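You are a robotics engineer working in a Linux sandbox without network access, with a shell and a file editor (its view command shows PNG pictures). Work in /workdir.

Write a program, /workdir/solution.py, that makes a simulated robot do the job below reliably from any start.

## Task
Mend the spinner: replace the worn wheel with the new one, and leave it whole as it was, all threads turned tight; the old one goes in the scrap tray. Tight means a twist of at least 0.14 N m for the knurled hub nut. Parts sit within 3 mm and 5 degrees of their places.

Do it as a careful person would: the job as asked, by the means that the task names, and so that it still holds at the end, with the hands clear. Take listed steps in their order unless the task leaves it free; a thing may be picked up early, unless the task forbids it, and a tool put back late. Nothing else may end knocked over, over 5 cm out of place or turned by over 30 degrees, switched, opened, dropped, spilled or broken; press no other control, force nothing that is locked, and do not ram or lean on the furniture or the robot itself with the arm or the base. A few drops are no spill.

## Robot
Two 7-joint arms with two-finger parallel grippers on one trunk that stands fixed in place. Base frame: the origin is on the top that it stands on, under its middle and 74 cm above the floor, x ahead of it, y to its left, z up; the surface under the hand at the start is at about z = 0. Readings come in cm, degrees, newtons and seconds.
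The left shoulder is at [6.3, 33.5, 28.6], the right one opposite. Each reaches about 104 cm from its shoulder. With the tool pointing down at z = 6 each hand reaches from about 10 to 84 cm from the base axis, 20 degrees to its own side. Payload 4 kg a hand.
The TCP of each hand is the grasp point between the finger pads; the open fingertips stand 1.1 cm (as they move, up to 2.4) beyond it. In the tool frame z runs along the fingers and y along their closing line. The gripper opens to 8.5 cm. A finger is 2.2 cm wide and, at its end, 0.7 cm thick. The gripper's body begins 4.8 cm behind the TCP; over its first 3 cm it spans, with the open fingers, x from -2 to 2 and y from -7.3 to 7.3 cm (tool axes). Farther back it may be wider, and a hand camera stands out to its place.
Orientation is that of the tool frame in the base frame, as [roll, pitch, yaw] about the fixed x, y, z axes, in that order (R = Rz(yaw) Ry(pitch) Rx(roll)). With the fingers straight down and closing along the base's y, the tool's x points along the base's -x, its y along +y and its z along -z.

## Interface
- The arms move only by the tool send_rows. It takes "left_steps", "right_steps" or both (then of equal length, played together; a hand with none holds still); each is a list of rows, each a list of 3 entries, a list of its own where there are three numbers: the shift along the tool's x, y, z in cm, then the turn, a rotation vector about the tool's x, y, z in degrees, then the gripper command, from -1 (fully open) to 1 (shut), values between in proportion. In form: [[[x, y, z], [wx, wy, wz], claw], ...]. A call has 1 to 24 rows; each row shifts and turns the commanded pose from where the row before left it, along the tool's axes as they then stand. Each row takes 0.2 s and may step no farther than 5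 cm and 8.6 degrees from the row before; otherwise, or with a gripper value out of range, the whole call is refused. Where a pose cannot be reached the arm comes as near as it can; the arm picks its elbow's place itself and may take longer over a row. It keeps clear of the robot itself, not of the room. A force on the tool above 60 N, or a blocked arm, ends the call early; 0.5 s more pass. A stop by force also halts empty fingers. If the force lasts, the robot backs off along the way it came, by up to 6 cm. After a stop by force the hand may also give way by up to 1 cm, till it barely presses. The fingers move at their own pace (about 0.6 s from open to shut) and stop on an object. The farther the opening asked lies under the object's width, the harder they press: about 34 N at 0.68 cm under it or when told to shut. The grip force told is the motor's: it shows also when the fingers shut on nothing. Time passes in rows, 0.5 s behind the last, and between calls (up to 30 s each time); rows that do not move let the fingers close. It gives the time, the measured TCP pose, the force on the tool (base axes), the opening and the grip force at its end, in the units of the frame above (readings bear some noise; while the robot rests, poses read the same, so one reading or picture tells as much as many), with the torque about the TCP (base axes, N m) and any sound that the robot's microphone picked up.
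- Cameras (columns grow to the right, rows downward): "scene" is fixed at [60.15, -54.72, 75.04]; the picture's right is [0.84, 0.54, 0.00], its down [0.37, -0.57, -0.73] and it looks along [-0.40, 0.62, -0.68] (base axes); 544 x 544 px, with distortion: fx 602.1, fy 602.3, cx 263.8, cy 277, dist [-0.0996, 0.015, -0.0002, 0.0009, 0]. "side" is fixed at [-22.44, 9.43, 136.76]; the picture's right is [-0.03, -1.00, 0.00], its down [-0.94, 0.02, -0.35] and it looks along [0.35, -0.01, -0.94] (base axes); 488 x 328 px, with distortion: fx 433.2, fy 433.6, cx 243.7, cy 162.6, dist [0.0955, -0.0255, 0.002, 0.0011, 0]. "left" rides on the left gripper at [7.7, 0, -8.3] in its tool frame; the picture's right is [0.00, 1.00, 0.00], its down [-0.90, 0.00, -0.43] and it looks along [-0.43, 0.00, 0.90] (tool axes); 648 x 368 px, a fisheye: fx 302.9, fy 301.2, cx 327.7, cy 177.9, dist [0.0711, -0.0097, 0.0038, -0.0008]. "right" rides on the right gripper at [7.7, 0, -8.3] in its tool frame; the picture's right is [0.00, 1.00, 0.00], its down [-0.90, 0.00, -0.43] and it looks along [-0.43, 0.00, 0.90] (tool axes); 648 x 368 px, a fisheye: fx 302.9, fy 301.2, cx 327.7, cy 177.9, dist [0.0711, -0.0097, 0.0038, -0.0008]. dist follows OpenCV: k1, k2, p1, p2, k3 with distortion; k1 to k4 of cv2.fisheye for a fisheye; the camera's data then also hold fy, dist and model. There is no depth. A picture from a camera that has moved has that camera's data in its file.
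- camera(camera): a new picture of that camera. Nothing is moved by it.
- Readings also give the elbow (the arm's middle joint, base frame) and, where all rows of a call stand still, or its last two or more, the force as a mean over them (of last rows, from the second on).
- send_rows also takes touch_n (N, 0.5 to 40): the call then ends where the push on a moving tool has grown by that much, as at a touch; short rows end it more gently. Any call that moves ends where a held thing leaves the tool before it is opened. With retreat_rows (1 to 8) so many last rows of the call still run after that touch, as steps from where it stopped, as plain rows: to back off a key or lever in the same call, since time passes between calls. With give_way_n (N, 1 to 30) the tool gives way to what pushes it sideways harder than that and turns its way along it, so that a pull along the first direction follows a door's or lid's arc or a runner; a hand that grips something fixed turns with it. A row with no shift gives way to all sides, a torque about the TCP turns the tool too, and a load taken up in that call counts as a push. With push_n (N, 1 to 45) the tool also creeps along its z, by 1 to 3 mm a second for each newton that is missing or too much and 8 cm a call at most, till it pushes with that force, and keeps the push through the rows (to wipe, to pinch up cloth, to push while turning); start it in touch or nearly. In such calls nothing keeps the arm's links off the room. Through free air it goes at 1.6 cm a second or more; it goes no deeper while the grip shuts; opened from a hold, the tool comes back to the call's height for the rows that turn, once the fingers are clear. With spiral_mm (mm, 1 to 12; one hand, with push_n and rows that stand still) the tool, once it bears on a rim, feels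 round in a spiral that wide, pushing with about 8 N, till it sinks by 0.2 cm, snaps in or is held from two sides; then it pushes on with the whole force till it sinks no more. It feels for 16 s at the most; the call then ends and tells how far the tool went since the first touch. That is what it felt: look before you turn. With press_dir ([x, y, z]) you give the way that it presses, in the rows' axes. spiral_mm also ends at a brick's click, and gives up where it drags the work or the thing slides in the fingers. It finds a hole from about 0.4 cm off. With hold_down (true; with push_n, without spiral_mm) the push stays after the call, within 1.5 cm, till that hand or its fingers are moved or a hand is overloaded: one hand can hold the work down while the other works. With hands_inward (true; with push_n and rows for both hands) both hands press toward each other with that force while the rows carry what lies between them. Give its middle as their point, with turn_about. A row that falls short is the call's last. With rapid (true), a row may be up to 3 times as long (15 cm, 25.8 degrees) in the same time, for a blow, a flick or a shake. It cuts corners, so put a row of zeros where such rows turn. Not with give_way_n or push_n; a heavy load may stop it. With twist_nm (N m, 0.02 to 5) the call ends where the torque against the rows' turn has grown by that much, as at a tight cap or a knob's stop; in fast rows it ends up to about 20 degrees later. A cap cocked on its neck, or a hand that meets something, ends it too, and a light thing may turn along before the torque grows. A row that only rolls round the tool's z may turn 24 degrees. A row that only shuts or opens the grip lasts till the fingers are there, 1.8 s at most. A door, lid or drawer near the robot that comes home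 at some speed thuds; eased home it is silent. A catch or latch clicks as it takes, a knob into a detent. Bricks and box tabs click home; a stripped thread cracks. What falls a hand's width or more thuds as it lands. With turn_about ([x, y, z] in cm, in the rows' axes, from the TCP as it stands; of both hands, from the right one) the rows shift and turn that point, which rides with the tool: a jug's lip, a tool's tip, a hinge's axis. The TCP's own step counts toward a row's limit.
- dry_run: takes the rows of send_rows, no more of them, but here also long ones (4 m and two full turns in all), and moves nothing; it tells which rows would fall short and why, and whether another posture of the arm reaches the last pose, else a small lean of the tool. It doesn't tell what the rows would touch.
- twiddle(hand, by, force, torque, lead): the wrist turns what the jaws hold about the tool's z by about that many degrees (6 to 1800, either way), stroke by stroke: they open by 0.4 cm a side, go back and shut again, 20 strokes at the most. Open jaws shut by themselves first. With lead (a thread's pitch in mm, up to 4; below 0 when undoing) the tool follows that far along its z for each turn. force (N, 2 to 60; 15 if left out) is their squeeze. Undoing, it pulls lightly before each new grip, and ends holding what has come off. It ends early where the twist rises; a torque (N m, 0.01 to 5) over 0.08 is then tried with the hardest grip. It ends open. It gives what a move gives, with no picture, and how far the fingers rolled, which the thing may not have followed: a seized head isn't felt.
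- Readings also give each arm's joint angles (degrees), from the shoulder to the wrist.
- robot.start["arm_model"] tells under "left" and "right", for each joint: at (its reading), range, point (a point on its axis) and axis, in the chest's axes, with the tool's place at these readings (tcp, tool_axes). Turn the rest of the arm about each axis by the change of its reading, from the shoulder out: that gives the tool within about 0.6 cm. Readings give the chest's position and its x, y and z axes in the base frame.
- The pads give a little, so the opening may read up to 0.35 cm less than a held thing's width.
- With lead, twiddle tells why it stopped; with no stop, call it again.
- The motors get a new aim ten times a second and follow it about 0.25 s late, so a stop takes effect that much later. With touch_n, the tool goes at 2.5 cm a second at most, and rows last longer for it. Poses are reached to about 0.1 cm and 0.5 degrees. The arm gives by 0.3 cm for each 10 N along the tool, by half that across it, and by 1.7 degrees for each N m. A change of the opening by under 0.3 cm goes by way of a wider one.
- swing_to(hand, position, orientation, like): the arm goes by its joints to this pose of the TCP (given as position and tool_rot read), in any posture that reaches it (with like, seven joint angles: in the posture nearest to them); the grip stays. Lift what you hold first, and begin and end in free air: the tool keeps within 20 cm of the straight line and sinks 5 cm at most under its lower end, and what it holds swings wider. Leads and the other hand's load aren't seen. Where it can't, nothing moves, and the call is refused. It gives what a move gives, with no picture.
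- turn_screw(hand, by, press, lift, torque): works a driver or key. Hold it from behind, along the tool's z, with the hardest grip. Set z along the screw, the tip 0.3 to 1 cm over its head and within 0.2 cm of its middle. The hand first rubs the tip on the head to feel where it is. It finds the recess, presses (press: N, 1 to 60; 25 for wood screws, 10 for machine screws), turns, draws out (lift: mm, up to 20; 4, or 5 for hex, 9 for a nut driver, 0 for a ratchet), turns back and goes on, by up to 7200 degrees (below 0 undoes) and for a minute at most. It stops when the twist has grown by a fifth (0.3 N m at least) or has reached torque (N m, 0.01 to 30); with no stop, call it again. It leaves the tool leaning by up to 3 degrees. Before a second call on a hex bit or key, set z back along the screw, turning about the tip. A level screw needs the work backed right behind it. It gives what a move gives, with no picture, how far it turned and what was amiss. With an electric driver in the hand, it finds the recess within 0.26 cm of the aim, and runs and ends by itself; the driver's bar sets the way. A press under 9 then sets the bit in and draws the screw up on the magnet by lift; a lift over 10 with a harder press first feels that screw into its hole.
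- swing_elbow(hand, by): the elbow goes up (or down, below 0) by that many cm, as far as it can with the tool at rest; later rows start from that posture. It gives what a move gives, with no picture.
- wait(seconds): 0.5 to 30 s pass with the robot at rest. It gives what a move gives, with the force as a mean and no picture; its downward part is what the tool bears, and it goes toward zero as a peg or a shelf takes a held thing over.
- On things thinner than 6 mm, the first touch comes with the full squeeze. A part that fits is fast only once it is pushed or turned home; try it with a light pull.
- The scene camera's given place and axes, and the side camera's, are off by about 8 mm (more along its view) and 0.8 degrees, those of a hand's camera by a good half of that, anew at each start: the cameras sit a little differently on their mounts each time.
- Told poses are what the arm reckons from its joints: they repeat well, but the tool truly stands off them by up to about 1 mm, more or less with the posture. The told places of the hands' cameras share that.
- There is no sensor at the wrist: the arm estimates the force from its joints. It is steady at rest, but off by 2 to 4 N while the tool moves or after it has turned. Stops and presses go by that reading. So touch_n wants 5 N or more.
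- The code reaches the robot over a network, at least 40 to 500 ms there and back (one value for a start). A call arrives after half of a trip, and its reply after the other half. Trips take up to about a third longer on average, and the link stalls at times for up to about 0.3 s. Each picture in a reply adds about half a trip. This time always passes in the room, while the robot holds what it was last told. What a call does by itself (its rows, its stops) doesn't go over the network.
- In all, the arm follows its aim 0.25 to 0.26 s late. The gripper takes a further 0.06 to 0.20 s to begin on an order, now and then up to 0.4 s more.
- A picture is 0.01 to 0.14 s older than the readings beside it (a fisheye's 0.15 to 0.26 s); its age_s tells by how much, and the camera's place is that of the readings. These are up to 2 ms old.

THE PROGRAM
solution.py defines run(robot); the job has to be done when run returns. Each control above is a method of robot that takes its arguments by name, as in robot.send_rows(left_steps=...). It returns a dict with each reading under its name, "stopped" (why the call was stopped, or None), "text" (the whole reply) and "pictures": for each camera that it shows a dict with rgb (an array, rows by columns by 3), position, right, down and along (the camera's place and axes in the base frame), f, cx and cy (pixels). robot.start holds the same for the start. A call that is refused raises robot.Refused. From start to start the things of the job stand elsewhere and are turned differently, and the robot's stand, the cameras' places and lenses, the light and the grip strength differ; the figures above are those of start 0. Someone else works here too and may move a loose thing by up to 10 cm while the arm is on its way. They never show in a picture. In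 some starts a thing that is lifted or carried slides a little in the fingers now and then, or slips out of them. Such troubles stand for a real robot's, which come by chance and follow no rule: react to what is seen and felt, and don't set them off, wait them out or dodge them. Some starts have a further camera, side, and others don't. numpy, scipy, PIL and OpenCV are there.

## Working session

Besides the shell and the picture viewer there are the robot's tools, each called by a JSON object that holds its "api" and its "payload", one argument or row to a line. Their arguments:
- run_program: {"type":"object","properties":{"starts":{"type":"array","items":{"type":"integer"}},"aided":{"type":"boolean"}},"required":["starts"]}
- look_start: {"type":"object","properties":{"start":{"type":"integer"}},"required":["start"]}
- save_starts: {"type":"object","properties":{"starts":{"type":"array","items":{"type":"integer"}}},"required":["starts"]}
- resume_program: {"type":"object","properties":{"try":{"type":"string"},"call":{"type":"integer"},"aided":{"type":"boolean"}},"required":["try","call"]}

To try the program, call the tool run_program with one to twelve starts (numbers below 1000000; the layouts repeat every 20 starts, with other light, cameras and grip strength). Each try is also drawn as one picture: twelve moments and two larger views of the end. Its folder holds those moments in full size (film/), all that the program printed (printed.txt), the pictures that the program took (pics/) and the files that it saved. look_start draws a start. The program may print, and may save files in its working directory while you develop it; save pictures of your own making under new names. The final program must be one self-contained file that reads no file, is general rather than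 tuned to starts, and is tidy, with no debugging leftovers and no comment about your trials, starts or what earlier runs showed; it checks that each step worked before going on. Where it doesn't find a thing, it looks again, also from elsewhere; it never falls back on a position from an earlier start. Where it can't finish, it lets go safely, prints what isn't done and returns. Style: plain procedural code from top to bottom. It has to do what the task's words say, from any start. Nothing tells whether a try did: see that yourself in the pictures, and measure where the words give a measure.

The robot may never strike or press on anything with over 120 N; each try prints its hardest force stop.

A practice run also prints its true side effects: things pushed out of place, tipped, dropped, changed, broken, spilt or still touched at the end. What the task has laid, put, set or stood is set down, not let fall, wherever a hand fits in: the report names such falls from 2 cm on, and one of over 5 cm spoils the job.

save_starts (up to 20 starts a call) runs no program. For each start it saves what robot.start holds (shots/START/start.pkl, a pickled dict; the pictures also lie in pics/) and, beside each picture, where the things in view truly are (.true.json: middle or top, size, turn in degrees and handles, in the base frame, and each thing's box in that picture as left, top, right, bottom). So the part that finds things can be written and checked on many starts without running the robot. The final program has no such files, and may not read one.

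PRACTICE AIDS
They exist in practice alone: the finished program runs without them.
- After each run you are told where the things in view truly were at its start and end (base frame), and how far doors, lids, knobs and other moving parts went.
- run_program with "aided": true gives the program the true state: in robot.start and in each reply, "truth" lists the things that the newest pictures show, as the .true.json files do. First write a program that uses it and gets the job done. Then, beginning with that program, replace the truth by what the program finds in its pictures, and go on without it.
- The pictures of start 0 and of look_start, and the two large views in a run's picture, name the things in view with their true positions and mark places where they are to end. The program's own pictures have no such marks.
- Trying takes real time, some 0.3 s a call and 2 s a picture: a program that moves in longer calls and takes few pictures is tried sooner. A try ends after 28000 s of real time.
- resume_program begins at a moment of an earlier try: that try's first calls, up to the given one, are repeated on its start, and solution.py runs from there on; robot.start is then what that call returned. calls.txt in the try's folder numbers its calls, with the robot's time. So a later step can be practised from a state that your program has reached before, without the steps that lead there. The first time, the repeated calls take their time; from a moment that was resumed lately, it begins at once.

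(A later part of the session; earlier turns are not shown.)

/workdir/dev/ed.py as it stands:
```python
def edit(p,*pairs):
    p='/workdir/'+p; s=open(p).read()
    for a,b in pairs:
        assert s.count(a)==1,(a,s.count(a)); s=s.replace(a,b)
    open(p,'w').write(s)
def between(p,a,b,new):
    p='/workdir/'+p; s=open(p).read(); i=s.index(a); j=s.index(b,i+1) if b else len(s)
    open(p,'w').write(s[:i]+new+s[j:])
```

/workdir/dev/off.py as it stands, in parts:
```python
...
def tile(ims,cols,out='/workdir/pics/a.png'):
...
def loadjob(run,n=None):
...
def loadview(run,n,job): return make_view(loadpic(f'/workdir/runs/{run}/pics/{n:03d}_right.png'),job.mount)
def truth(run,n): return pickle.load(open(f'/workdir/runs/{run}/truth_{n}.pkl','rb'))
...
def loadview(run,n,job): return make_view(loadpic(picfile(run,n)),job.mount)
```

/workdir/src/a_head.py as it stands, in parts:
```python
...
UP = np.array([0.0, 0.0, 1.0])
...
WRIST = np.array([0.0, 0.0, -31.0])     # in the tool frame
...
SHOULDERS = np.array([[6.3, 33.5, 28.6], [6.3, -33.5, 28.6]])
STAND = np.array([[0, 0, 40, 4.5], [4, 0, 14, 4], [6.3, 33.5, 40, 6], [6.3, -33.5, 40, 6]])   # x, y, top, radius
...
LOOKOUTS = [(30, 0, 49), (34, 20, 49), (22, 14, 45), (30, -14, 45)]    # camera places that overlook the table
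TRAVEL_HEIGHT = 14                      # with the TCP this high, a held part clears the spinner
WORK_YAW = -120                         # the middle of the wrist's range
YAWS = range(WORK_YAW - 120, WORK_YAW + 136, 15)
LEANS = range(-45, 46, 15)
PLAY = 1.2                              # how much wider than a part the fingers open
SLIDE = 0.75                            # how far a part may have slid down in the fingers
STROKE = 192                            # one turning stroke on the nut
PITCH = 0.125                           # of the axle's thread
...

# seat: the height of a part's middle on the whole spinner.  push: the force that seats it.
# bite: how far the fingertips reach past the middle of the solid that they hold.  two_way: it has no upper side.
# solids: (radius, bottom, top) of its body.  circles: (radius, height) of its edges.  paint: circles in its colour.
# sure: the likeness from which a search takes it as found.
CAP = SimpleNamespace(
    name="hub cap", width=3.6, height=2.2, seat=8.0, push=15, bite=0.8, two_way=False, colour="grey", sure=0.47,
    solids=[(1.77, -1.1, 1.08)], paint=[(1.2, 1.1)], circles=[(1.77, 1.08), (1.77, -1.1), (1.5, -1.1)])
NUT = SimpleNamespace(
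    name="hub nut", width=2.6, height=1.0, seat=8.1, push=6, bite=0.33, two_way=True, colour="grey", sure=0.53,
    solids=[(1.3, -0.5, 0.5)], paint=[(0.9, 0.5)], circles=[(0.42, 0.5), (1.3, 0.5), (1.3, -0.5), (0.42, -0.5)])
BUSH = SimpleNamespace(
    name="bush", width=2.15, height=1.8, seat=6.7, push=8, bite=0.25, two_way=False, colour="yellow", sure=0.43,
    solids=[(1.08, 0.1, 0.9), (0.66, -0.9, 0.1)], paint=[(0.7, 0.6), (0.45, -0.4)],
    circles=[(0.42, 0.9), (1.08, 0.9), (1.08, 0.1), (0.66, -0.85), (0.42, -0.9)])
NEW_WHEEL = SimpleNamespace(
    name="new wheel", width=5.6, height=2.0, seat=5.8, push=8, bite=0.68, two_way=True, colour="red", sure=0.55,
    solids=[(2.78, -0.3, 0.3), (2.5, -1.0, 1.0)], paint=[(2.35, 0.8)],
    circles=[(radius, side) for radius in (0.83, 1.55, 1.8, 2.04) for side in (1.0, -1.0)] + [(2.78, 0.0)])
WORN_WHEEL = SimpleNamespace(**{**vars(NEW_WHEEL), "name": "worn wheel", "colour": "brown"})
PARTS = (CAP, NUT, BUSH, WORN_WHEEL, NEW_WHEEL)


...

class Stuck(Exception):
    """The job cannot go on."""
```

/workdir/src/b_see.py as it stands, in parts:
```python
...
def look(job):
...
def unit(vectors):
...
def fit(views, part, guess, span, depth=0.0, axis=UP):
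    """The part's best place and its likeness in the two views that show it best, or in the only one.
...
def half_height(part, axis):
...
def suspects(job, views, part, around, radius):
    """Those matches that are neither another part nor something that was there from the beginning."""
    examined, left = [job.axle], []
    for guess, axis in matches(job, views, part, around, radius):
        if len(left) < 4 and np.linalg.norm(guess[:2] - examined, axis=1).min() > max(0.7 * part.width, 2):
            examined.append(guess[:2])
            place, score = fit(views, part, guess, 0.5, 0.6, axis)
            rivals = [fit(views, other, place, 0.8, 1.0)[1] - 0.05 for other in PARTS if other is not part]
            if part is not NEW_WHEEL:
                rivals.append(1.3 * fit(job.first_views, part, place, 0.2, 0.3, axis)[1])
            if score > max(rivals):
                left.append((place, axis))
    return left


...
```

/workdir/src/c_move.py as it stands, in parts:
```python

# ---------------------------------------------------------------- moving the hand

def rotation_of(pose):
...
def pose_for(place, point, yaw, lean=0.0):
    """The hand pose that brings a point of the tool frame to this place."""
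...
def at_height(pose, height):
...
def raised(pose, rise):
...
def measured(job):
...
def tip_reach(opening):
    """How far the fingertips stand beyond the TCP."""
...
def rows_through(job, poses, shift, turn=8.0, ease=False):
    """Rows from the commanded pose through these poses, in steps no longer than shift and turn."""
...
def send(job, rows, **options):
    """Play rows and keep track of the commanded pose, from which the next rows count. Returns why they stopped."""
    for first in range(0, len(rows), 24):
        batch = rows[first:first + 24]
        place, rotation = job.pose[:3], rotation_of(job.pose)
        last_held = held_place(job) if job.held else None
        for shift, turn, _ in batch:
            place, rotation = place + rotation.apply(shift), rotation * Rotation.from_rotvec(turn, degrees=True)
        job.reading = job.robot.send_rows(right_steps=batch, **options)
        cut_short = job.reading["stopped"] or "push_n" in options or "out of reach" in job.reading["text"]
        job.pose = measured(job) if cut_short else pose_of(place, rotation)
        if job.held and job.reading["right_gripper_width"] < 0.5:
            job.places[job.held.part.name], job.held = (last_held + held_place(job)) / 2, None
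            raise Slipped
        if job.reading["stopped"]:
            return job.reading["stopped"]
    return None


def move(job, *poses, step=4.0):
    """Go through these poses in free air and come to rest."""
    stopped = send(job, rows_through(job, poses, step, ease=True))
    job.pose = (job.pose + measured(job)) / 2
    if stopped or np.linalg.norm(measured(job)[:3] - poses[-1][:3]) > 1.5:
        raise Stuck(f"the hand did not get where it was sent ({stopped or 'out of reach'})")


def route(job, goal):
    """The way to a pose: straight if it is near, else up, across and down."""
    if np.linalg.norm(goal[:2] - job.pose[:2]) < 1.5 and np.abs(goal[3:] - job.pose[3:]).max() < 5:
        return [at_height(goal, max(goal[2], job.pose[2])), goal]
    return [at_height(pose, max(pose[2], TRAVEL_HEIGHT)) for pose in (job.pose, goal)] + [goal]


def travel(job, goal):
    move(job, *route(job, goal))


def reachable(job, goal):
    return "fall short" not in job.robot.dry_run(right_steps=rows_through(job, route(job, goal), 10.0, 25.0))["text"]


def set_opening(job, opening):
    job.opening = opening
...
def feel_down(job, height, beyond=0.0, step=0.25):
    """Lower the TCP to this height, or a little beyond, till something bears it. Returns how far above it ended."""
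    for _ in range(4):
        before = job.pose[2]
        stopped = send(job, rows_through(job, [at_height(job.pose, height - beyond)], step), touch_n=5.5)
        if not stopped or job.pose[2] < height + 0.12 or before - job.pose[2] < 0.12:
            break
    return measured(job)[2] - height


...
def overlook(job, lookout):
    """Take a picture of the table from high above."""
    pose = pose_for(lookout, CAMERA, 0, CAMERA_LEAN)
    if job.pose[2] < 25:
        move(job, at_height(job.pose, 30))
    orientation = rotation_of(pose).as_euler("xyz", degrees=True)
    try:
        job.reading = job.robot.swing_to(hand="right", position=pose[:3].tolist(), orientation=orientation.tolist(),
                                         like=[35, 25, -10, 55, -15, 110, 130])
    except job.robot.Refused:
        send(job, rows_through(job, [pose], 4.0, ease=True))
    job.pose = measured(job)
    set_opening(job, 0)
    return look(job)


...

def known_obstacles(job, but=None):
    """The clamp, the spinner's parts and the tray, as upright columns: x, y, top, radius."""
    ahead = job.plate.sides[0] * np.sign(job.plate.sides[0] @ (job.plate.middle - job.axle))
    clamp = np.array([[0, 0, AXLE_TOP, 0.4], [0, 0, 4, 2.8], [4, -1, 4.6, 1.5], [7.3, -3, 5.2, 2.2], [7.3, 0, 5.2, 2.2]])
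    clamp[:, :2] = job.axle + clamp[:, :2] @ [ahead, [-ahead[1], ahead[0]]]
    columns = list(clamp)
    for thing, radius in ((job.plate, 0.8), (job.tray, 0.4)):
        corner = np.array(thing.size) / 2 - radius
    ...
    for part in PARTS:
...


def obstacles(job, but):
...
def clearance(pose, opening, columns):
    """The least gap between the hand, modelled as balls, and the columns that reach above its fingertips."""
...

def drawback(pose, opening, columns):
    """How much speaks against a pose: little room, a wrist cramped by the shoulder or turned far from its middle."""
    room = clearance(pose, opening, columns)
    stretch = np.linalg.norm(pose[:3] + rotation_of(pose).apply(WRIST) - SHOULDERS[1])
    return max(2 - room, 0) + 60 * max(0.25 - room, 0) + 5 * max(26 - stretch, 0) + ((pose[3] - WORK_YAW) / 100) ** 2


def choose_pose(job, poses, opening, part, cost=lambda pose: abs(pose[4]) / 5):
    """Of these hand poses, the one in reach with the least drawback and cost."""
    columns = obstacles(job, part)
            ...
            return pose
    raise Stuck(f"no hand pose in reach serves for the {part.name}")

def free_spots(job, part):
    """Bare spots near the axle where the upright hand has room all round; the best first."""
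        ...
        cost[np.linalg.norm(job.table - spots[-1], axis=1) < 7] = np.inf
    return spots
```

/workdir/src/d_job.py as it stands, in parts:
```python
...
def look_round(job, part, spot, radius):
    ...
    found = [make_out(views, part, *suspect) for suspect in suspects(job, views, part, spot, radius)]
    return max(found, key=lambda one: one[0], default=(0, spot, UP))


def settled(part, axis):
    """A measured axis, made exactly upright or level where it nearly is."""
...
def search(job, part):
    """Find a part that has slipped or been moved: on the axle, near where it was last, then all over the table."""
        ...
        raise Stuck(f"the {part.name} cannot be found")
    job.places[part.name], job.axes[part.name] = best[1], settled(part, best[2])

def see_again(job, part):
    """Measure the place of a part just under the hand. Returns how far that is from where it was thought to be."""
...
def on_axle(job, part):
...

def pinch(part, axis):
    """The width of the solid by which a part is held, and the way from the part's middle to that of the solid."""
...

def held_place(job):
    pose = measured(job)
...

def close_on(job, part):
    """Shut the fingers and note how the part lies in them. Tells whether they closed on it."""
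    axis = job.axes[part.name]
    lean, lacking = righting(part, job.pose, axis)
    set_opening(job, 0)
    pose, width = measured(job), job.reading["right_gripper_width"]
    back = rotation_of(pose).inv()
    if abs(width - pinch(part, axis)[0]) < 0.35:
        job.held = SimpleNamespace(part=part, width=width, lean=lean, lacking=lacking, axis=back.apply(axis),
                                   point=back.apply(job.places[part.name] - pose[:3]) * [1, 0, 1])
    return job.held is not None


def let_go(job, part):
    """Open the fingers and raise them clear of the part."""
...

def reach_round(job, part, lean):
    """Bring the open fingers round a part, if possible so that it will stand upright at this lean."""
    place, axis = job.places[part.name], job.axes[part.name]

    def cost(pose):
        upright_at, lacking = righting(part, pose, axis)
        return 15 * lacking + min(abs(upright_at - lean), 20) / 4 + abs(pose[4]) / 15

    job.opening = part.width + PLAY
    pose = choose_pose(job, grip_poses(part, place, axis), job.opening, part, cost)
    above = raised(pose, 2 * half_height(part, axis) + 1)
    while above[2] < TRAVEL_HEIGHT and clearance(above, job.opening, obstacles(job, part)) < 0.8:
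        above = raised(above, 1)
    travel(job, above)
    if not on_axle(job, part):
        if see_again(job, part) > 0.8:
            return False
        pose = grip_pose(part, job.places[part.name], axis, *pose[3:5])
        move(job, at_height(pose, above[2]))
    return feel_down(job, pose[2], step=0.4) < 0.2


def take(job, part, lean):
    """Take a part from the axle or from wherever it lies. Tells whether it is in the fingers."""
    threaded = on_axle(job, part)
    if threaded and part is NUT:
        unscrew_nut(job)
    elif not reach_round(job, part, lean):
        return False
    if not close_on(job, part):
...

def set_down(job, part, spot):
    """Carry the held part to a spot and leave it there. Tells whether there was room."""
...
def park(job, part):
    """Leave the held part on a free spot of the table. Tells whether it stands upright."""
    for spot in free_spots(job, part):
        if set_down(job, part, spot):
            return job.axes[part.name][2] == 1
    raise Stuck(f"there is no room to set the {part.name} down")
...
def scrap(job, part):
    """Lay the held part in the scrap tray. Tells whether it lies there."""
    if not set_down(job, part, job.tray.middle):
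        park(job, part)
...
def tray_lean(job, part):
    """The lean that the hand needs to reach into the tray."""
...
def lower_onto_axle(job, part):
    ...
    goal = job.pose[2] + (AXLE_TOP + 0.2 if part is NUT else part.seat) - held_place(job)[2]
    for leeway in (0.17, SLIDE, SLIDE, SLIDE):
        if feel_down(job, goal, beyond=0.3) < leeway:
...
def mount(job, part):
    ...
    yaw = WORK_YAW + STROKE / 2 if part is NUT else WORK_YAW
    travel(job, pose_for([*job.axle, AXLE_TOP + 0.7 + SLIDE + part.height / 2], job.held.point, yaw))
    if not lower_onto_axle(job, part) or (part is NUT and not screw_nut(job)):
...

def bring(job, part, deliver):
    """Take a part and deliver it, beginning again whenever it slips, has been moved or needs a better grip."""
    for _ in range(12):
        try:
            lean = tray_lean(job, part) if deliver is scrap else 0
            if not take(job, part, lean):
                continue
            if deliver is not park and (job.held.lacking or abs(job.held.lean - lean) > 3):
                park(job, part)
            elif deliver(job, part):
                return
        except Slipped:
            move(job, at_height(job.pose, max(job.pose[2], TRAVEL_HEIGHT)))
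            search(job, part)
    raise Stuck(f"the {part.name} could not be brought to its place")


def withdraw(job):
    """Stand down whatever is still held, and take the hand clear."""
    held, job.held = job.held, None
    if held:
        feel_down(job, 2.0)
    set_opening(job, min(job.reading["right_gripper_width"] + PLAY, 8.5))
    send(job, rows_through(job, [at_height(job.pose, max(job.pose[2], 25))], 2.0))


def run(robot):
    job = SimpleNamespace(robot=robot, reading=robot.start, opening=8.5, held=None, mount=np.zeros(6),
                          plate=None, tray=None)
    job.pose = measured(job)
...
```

View /workdir/pics/a.png

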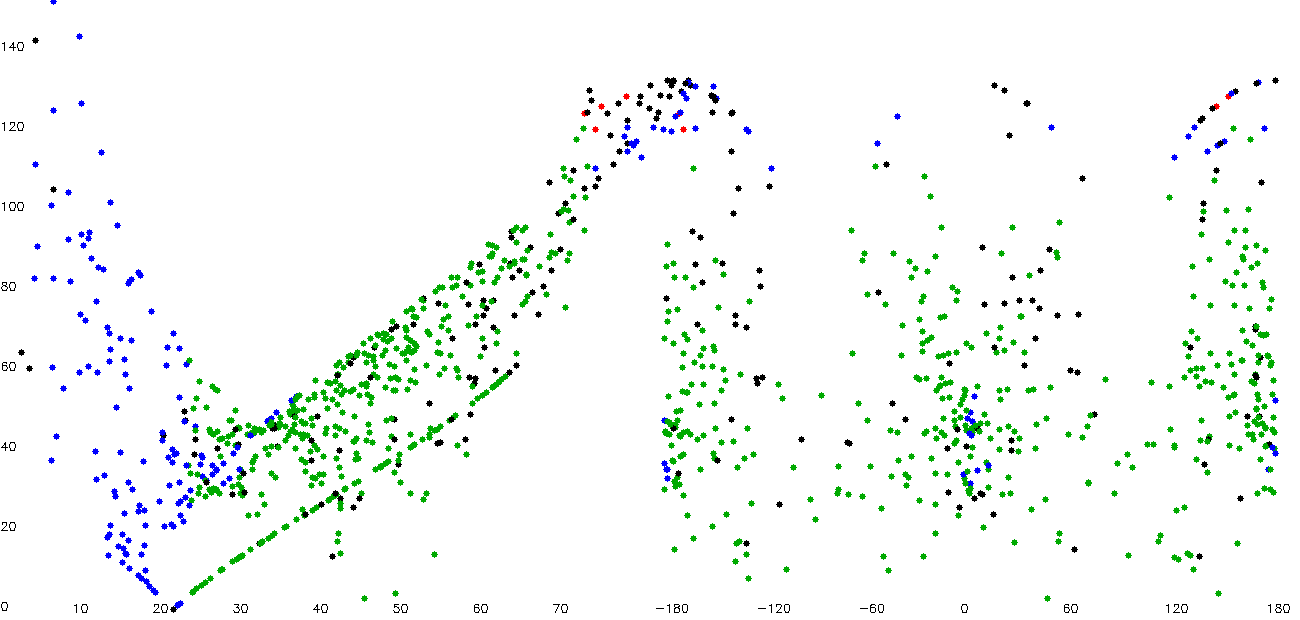

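```bash
cd /workdir && cat >> dev/t29.py <<'E'
im=np.full((760,1300,3),255,'u1')
P=lambda w:(int(650-w[1]*10),int(560-w[0]*8))
for L,j6,j7,j7t,bad,why,g,t in rows:
    w=g[:3]+rotation_of(g).apply(WRIST)
    if not 26<L<68: continue
    c=(0,170,0) if not bad else (255,0,0) if 'body' in t else (255,0,255) if 'other arm' in t else (0,0,255)
    cv2.circle(im,P(w),5 if abs(g[4])>40 else 3,c,-1)
    if bad: cv2.line(im,P(w),P(g),c,1)
for s in STAND: cv2.circle(im,P(s),int(s[3]*9),(0,0,0),2)
for v in range(-20,70,10): cv2.putText(im,str(v),(0,560-v*8),0,.4,(0,0,0))
for v in range(-60,61,10): cv2.putText(im,str(v),(645-v*10,752),0,.4,(0,0,0))
tile([im],1)
E
python dev/t29.py >/dev/null
```

```text
(no output)
```

View /workdir/pics/a.png

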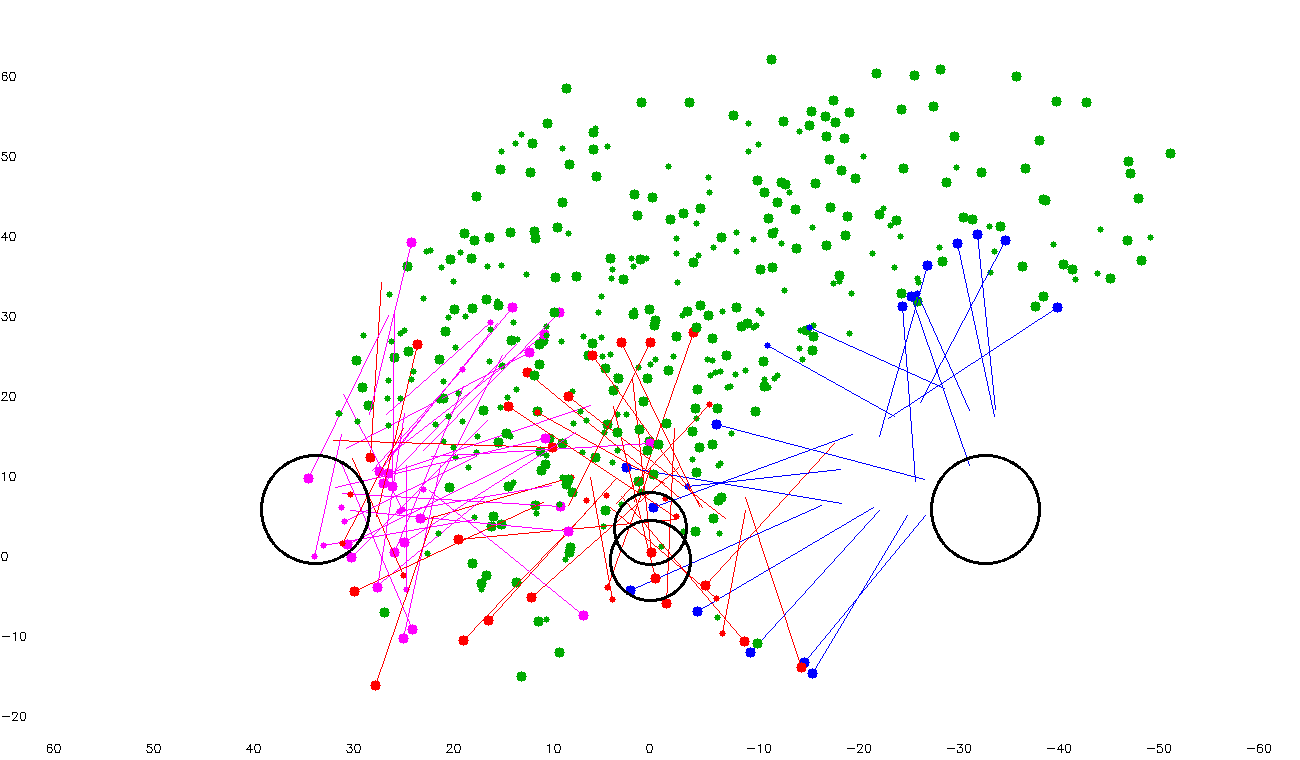

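View /workdir/runs/019_start17/film.png

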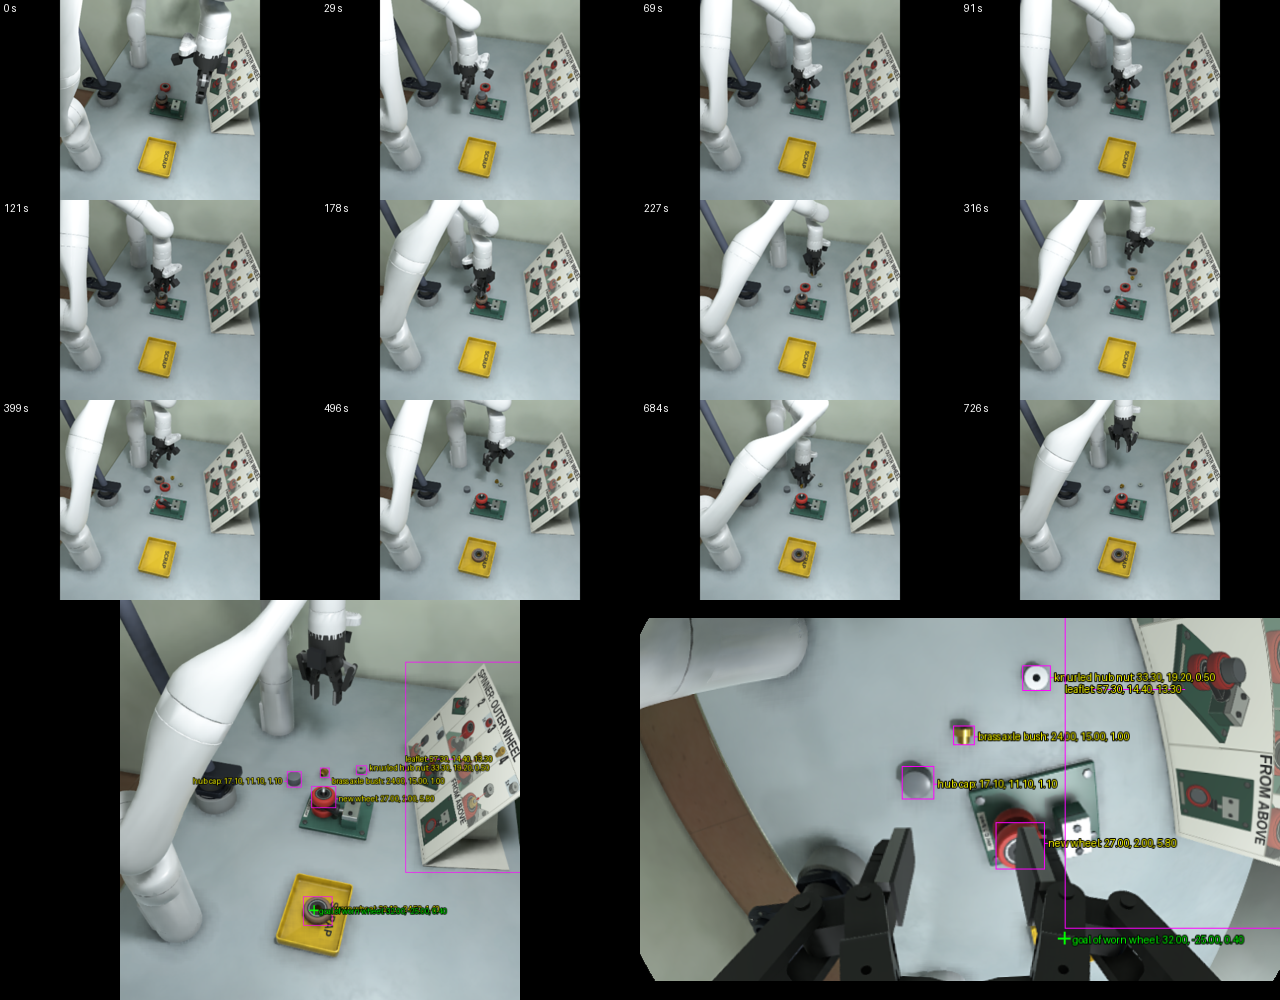

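```bash
cd /workdir && python - <<'E'
exec(open('dev/ed.py').read())
between('src/a_head.py','# seat: the height','WORN_WHEEL =','''# seat: the height of a part's middle on the whole spinner.  push: the force that seats it.
# bite: how far the fingertips reach past the middle of its first solid.  slide: how far it can slide and stay held.
# two_way: it has no upper side.  sure: the likeness from which a search takes it as found.
# solids: (radius, bottom, top) of its body.  circles: (radius, height) of its edges.  paint: circles in its colour.
CAP = SimpleNamespace(
    name="hub cap", width=3.6, height=2.2, seat=8.0, push=15, bite=0.8, slide=1.35, two_way=False,
    colour="grey", sure=0.47, solids=[(1.77, -1.1, 1.08)], paint=[(1.2, 1.1)],
    circles=[(1.77, 1.08), (1.77, -1.1), (1.47, -1.1)])
NUT = SimpleNamespace(
    name="hub nut", width=2.6, height=1.0, seat=8.1, push=6, bite=0.33, slide=0.7, two_way=True,
    colour="grey", sure=0.53, solids=[(1.3, -0.5, 0.5)], paint=[(0.9, 0.5)],
    circles=[(0.42, 0.5), (1.3, 0.5), (1.3, -0.5), (0.42, -0.5)])
BUSH = SimpleNamespace(
    name="bush", width=2.15, height=1.8, seat=6.7, push=8, bite=0.25, slide=0.65, two_way=False,
    colour="yellow", sure=0.43, solids=[(1.08, 0.1, 0.9), (0.66, -0.9, 0.1)], paint=[(0.7, 0.6), (0.45, -0.4)],
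    circles=[(0.42, 0.9), (1.08, 0.9), (1.08, 0.1), (0.66, -0.85), (0.42, -0.9)])
NEW_WHEEL = SimpleNamespace(
    name="new wheel", width=5.6, height=2.0, seat=5.8, push=8, bite=0.68, slide=1.2, two_way=True,
    colour="red", sure=0.55, solids=[(2.78, -0.3, 0.3), (2.5, -1.0, 1.0)], paint=[(2.35, 0.8)],
    circles=[(radius, side) for radius in (0.83, 1.55, 1.8, 2.04) for side in (1.0, -1.0)] + [(2.78, 0.0)])
''')
edit('src/a_head.py',("SLIDE = 0.75                            # how far a part may have slid down in the fingers\n",""),
("PARTS = (CAP,","CAP_MOUTH = SimpleNamespace(**{**vars(CAP), \"solids\": [], \"circles\": CAP.circles[-1:]})\nPARTS = (CAP,"),
('''class Stuck(Exception):
    """The job cannot go on."""
''','''class Stuck(Exception):
    """The job cannot go on."""


class OutOfReach(Stuck):
    """The arm cannot get to a pose from the posture it is in."""
'''))

edit('src/b_see.py',("examined, left = [job.axle], []","examined, left = list(clamp_columns(job)[:, :2]), []"))
open('src/b_see.py','a').write('''

def cap_axis(views, place, axis):
    """The axis or its reverse, whichever points from the cap's open end to its closed one."""
    votes = 0
    for view in views:
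        facing = unit(view.eye - place) @ axis
        hollow = fit([view], CAP_MOUTH, place, 0.1, axis=-np.sign(facing) * axis)[1] - 0.3
        votes -= facing * hollow * (abs(facing) > 0.3)
    return axis if votes >= 0 else -axis
''')

edit('src/c_move.py',
('job.reading["right_gripper_width"] < 0.5:','job.reading["right_gripper_width"] < job.held.width - 0.5:'),
('''        raise Stuck(f"the hand did not get where it was sent ({stopped or 'out of reach'})")''','''        raise OutOfReach(f"the hand did not get where it was sent ({stopped or 'out of reach'})")'''),
('raise Stuck(f"no hand pose in reach','raise OutOfReach(f"no hand pose in reach'),
('''def known_obstacles(job, but=None):
    """The clamp, the spinner's parts and the tray, as upright columns: x, y, top, radius."""
''','''def clamp_columns(job):
    """The axle, the inner wheel, the fork and the clamp's block, as upright columns: x, y, top, radius."""
'''),
('''    columns = list(clamp)
''','''    return clamp


def known_obstacles(job, but=None):
    """The clamp with its plate, the tray and the spinner's parts, as columns."""
    columns = list(clamp_columns(job))
'''))
between('src/c_move.py','def route(','def reachable(','''def route(job, goal):
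    """The way to a pose: straight if it is near, else up, across and down, with a steep lean only at the ends."""
    if np.linalg.norm(goal[:2] - job.pose[:2]) < 1.5 and np.abs(goal[3:] - job.pose[3:]).max() < 5:
        return [at_height(goal, max(goal[2], job.pose[2])), goal]
    tops = np.array([job.pose, goal])
    in_place = job.held and np.linalg.norm(goal[:2] - job.pose[:2]) < 6 < np.linalg.norm(goal[:2] - job.axle) - 5
    tops[:, 2] = tops[:, 2].clip(7 if in_place else TRAVEL_HEIGHT)
    tops[np.abs(tops[:, 4]) > 33, 4] = 0
    return [*tops, goal]


def travel(job, goal):
    move(job, *route(job, goal), step=2.0 if job.held else 4.0)


''')
between('src/c_move.py','def drawback(','def choose_pose(','''def drawback(pose, opening, columns):
    """How much speaks against a pose: little room, a cramped or stretched arm, a wrist turned far from its middle."""
    room = clearance(pose, opening, columns)
    stretch = np.linalg.norm(pose[:3] + rotation_of(pose).apply(WRIST) - SHOULDERS[1])
    strain = 5 * max(26 - stretch, stretch - 65, 0) + ((pose[3] - WORK_YAW) / 100) ** 2
    return max(2 - room, 0) + 60 * max(0.25 - room, 0) + strain


''')
edit('src/c_move.py',("    set_opening(job, 0)\n    return look(job)","    set_opening(job, 0)\n    return look(job)"))

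D='src/d_job.py'
edit(D,("""    return max(found, key=lambda one: one[0], default=(0, spot, UP))
""","""    found = [(score, place, settled(part, cap_axis(views, place, axis) if part is CAP else axis))
             for score, place, axis in found if abs(ground_at(job, place) + half_height(part, axis) - place[2]) < 1.1]
    return max(found, key=lambda one: one[0], default=(0, spot, UP))
"""),
("job.places[part.name], job.axes[part.name] = best[1], settled(part, best[2])","_, job.places[part.name], job.axes[part.name] = best"))
between(D,'def pinch(','def held_place(','''def pinch(part, axis, yaw):
    """The width that fingers at this yaw close on, and the way from the part's middle to where they do."""
    if abs(axis @ [-np.sin(np.radians(yaw)), np.cos(np.radians(yaw)), 0]) > 0.7:
        return part.height, np.zeros(3)
    radius, bottom, top = part.solids[0]
    return 2 * radius, (bottom + top) / 2 * axis


def off_ground(pose, opening, ground):
    """The pose, raised if a corner of the fingers would touch the ground."""
    corners = rotation_of(pose).apply([[side, 0, tip_reach(opening)] for side in (-1.1, 1.1)])
    return raised(pose, max(ground + 0.1 - pose[2] - corners[:, 2].min(), 0))


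def grip_pose(part, place, axis, yaw, lean):
    """The hand pose that grips a part; leaning fingers take a low one with their lower corners."""
    width, offset = pinch(part, axis, yaw)
    bite = part.bite + 0.25 * (abs(axis[2]) < 0.7)
    for aside in np.array([0, 0.3, 0.6, 0.85]) * -np.sign(lean):
        pose = pose_for(place + offset, [aside, 0, tip_reach(width) - bite], yaw, lean)
        clear = off_ground(pose, width, place[2] - half_height(part, axis))
        if clear[2] == pose[2]:
            break
    return clear


def grip_poses(part, place, axis):
    """All hand poses in which the fingers close across the part's axis, or on the ends of a part on its side."""
    if abs(axis[2]) == 1:
        return [grip_pose(part, place, axis, yaw, lean) for yaw in YAWS for lean in LEANS]
    heading = np.degrees(np.arctan2(axis[1], axis[0]))
    across, endwise = (np.arange(YAWS[0] + (heading + turn - YAWS[0]) % 180, YAWS[-1], 180) for turn in (0, 90))
    turns = [(yaw, lean) for yaw in across for lean in LEANS] + [(yaw, 0) for yaw in endwise if axis[2] == 0]
    return [grip_pose(part, place, axis, *turn) for turn in turns]


def righting(part, pose, axis):
    """For a part taken in this pose: the lean at which to set it down, and the quarter turns it then still lacks."""
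    x, y, z = rotation_of(pose).inv().apply(axis)
    lean = np.degrees(np.arctan2(x, -z)) if abs(y) < 0.7 else 89.9
    if part.two_way:
        lean = (lean + 90) % 180 - 90
    lacking = int(np.ceil((abs(lean) - LEANS[-1] - 3) / 90))
    return lean - 90 * np.sign(lean) * lacking, lacking


''')
between(D,'def close_on(','def let_go(','''def close_on(job, part):
    """Shut the fingers and note how the part lies in them. Tells whether they closed on it."""
    axis = job.axes[part.name]
    lean, lacking = righting(part, job.pose, axis)
    set_opening(job, 0)
    pose, width = measured(job), job.reading["right_gripper_width"]
    back = rotation_of(pose).inv()
    if abs(width - pinch(part, axis, pose[3])[0]) < 0.35:
        job.held = SimpleNamespace(part=part, width=width, lean=lean, lacking=lacking, axis=back.apply(axis),
                                   point=back.apply(job.places[part.name] - pose[:3]) * [1, 0, 1])
    return job.held is not None


''')
between(D,'def reach_round(','def take(','''def reach_round(job, part, lean):
    """Bring the open fingers round a part, if possible so that it will stand upright at this lean."""
    place, axis = job.places[part.name], job.axes[part.name]

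    def cost(pose):
        upright_at, lacking = righting(part, pose, axis)
        blocked = sum((np.abs(pose - other) < [1.5, 1.5, 1.5, 25, 10, 10]).all() for other in job.blocked)
        return 15 * lacking + 25 * blocked + min(abs(upright_at - lean), 20) / 4 + abs(pose[4]) / 15

    job.opening = part.width + PLAY
    pose = choose_pose(job, grip_poses(part, place, axis), job.opening, part, cost)
    above = raised(pose, 2 * half_height(part, axis) + 1)
    while above[2] < TRAVEL_HEIGHT and clearance(above, job.opening, obstacles(job, part)) < 0.8:
        above = raised(above, 1)
    travel(job, above)
    if not on_axle(job, part):
        if see_again(job, part) > 0.8:
            return False
        pose = grip_pose(part, job.places[part.name], axis, *pose[3:5])
        job.opening = pinch(part, axis, pose[3])[0] + PLAY
        move(job, at_height(pose, above[2]))
    if feel_down(job, pose[2], step=0.4) < part.slide / 2:
        return True
    job.blocked.append(pose)
    move(job, above, step=1.5)
    return False


''')
between(D,'def set_down(','# ------','''def set_down(job, part, spots):
    """Carry the held part to the handiest of these spots and leave it there. Tells whether there was room."""
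    held, columns = job.held, obstacles(job, part)
    rest = (part.width if held.lacking == 1 else part.height) / 2

    def cost(pose):
        place = pose[:3] + rotation_of(pose).apply(held.point)
        rank = np.linalg.norm(spots - place[:2], axis=1).argmin()
        if not held.lacking:
            return 3 * rank
        axis = settled(part, rotation_of(pose).apply(held.axis))
        return 3 * rank + min(drawback(grip, part.width + PLAY, columns) + 25 * righting(part, grip, axis)[1]
                              for grip in grip_poses(part, np.append(place[:2], rest), axis) if grip[4] % 45 == 0)

    poses = [off_ground(pose_for([*spot, ground + rest], held.point, yaw, held.lean), held.width, ground)
             for spot, ground in zip(spots, ground_at(job, spots)) for yaw in YAWS]
    pose = choose_pose(job, poses, part.width + PLAY, part, cost)
    travel(job, raised(pose, 3.0))
    if feel_down(job, pose[2] + part.slide, step=0.5) > 0.15:
        job.walls = np.vstack([job.walls, [*held_place(job), 2]])
        return False
    feel_down(job, pose[2], beyond=0.6, step=0.12)
    let_go(job, part)
    job.places[part.name][2] = ground_at(job, job.places[part.name]) + rest
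    if held.lacking or abs(held.lean) > 33:
        search(job, part)
    else:
        see_again(job, part)
    return True


''')
edit(D,("""    for spot in free_spots(job, part):
        if set_down(job, part, spot):
""","""    for _ in range(4):
        if set_down(job, part, free_spots(job, part)):
"""),
("set_down(job, part, job.tray.middle)","set_down(job, part, job.tray.middle[None])"),
("(0.17, SLIDE, SLIDE, SLIDE)","(0.17, part.slide, part.slide, part.slide)"),
("AXLE_TOP + 0.7 + SLIDE + part.height / 2","AXLE_TOP + 0.7 + part.slide + part.height / 2"))
between(D,'def bring(','def withdraw(','''def bring(job, part, deliver):
    """Take a part and deliver it, beginning again whenever it slips, has been moved or needs a better grip."""
    lost = twisted = False
    for _ in range(25):
        try:
            if twisted:
                twisted = False
                overlook(job, LOOKOUTS[0])
            if lost:
                search(job, part)
                lost = False
            lean = tray_lean(job, part) if deliver is scrap else 0
            if not (job.held or take(job, part, lean)):
                continue
            if job.held.lacking or abs(job.held.lean - lean) > 3:
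                if park(job, part) and deliver is park:
                    return
            elif deliver(job, part):
                return
        except Slipped:
            lost = True
            set_opening(job, min(job.reading["right_gripper_width"] + 0.6, 8.5))
            send(job, rows_through(job, route(job, job.pose + [0, 0, 0, 90, 0, 0])[:1], 3.0))
        except OutOfReach:
            twisted = True
    raise Stuck(f"the {part.name} could not be brought to its place")


''')
edit('src/c_move.py',("    for _ in range(4):\n        spots.append","    for _ in range(6):\n        spots.append"),("    return spots\n","    return np.array(spots)\n"))
E
cat > dev/t30.py <<'E'
exec(open('/workdir/dev/off.py').read())
for run,ns in (('019_start15',(30,33,36,40,43,46,50,63,80)),('019_start23',(30,33,36,40,43,46,50,62,140)),('015_start8',(27,126,129,132,236,239,242)),('015_start3',(27,194,197,200)),('015_start4',(27,392)),('015_start0',(27,681))):
    for n in ns:
        T=truth(run,n).get('hub cap')
        if not T: continue
        job=loadjob(run,n);v=loadview(run,n,job);c=np.array(T['centre'],float)
        a=UP if T['tilt'] in(0,180) else np.array([np.sin(np.radians(T['yaw'])),-np.cos(np.radians(T['yaw'])),0])
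        f=unit(v.eye-c)@a
        p,s=fit([v],CAP,c,.3,axis=a)
        print(run,n,T['tilt'],'facing %.2f cap %.2f'%(f,s),np.array([fit([v],SimpleNamespace(**{**vars(CAP_MOUTH),'circles':[(r,-1.1)]}),p,.1,axis=-np.sign(f)*a)[1] for r in (1.35,1.4,1.47,1.52)]))
E
python dev/t30.py
```

```text
019_start15 30 90 facing -0.60 cap 0.56 [0.81 0.8  0.79 0.77]
019_start15 33 90 facing -0.28 cap 0.56 [0.75 0.72 0.69 0.66]
019_start15 36 90 facing 0.06 cap 0.47 [0.5  0.48 0.47 0.46]
019_start15 40 90 facing -0.43 cap 0.63 [0.79 0.78 0.77 0.75]
019_start15 43 90 facing -0.03 cap 0.45 [0.35 0.48 0.51 0.39]
019_start15 46 90 facing 0.44 cap 0.47 [0.39 0.4  0.44 0.48]
019_start15 50 90 facing -0.48 cap 0.58 [0.74 0.71 0.67 0.67]
019_start15 63 90 facing -0.49 cap 0.51 [0.72 0.72 0.66 0.66]
019_start15 80 180 facing 0.37 cap 0.50 [0.84 0.86 0.8  0.74]
019_start23 30 180 facing 0.65 cap 0.56 [0.85 0.86 0.85 0.83]
019_start23 33 180 facing 0.77 cap 0.57 [0.78 0.81 0.82 0.8 ]
019_start23 36 180 facing 0.97 cap 0.00 [0. 0. 0. 0.]
019_start23 40 180 facing 0.77 cap 0.53 [0.78 0.81 0.8  0.77]
019_start23 43 180 facing 0.97 cap 0.53 [0.5  0.61 0.68 0.68]
019_start23 46 180 facing 1.00 cap 0.60 [0.49 0.71 0.77 0.77]
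019_start23 50 180 facing 0.74 cap 0.47 [0.65 0.7  0.71 0.68]
019_start23 62 180 facing 0.75 cap 0.54 [0.43 0.67 0.7  0.7 ]
019_start23 140 180 facing 0.87 cap 0.51 [0.7  0.76 0.74 0.64]
015_start8 27 0 facing 0.85 cap 0.53 [0.12 0.06 0.19 0.24]
015_start8 126 0 facing 0.87 cap 0.64 [0.27 0.29 0.32 0.37]
015_start8 129 0 facing 0.94 cap 0.42 [0.2  0.28 0.29 0.29]
015_start8 132 0 facing 0.94 cap 0.53 [0.17 0.2  0.23 0.35]
015_start8 236 0 facing 0.78 cap 0.61 [0.31 0.32 0.33 0.38]
015_start8 239 0 facing 0.90 cap 0.55 [0.31 0.27 0.3  0.36]
015_start8 242 0 facing 0.99 cap 0.51 [0.14 0.15 0.2  0.24]
015_start3 27 0 facing 0.87 cap 0.54 [0.08 0.07 0.25 0.28]
015_start3 194 0 facing 0.80 cap 0.00 [0. 0. 0. 0.]
015_start3 197 0 facing 0.72 cap 0.70 [0.27 0.28 0.36 0.39]
015_start3 200 0 facing 0.55 cap 0.64 [0.38 0.42 0.44 0.48]
015_start4 27 0 facing 0.88 cap 0.68 [0.06 0.09 0.26 0.32]
015_start4 392 0 facing 0.88 cap 0.66 [0.1  0.19 0.27 0.29]
015_start0 27 0 facing 0.87 cap 0.48 [0.07 0.09 0.1  0.21]
015_start0 681 0 facing 0.87 cap 0.45 [0.06 0.06 0.07 0.18]
```

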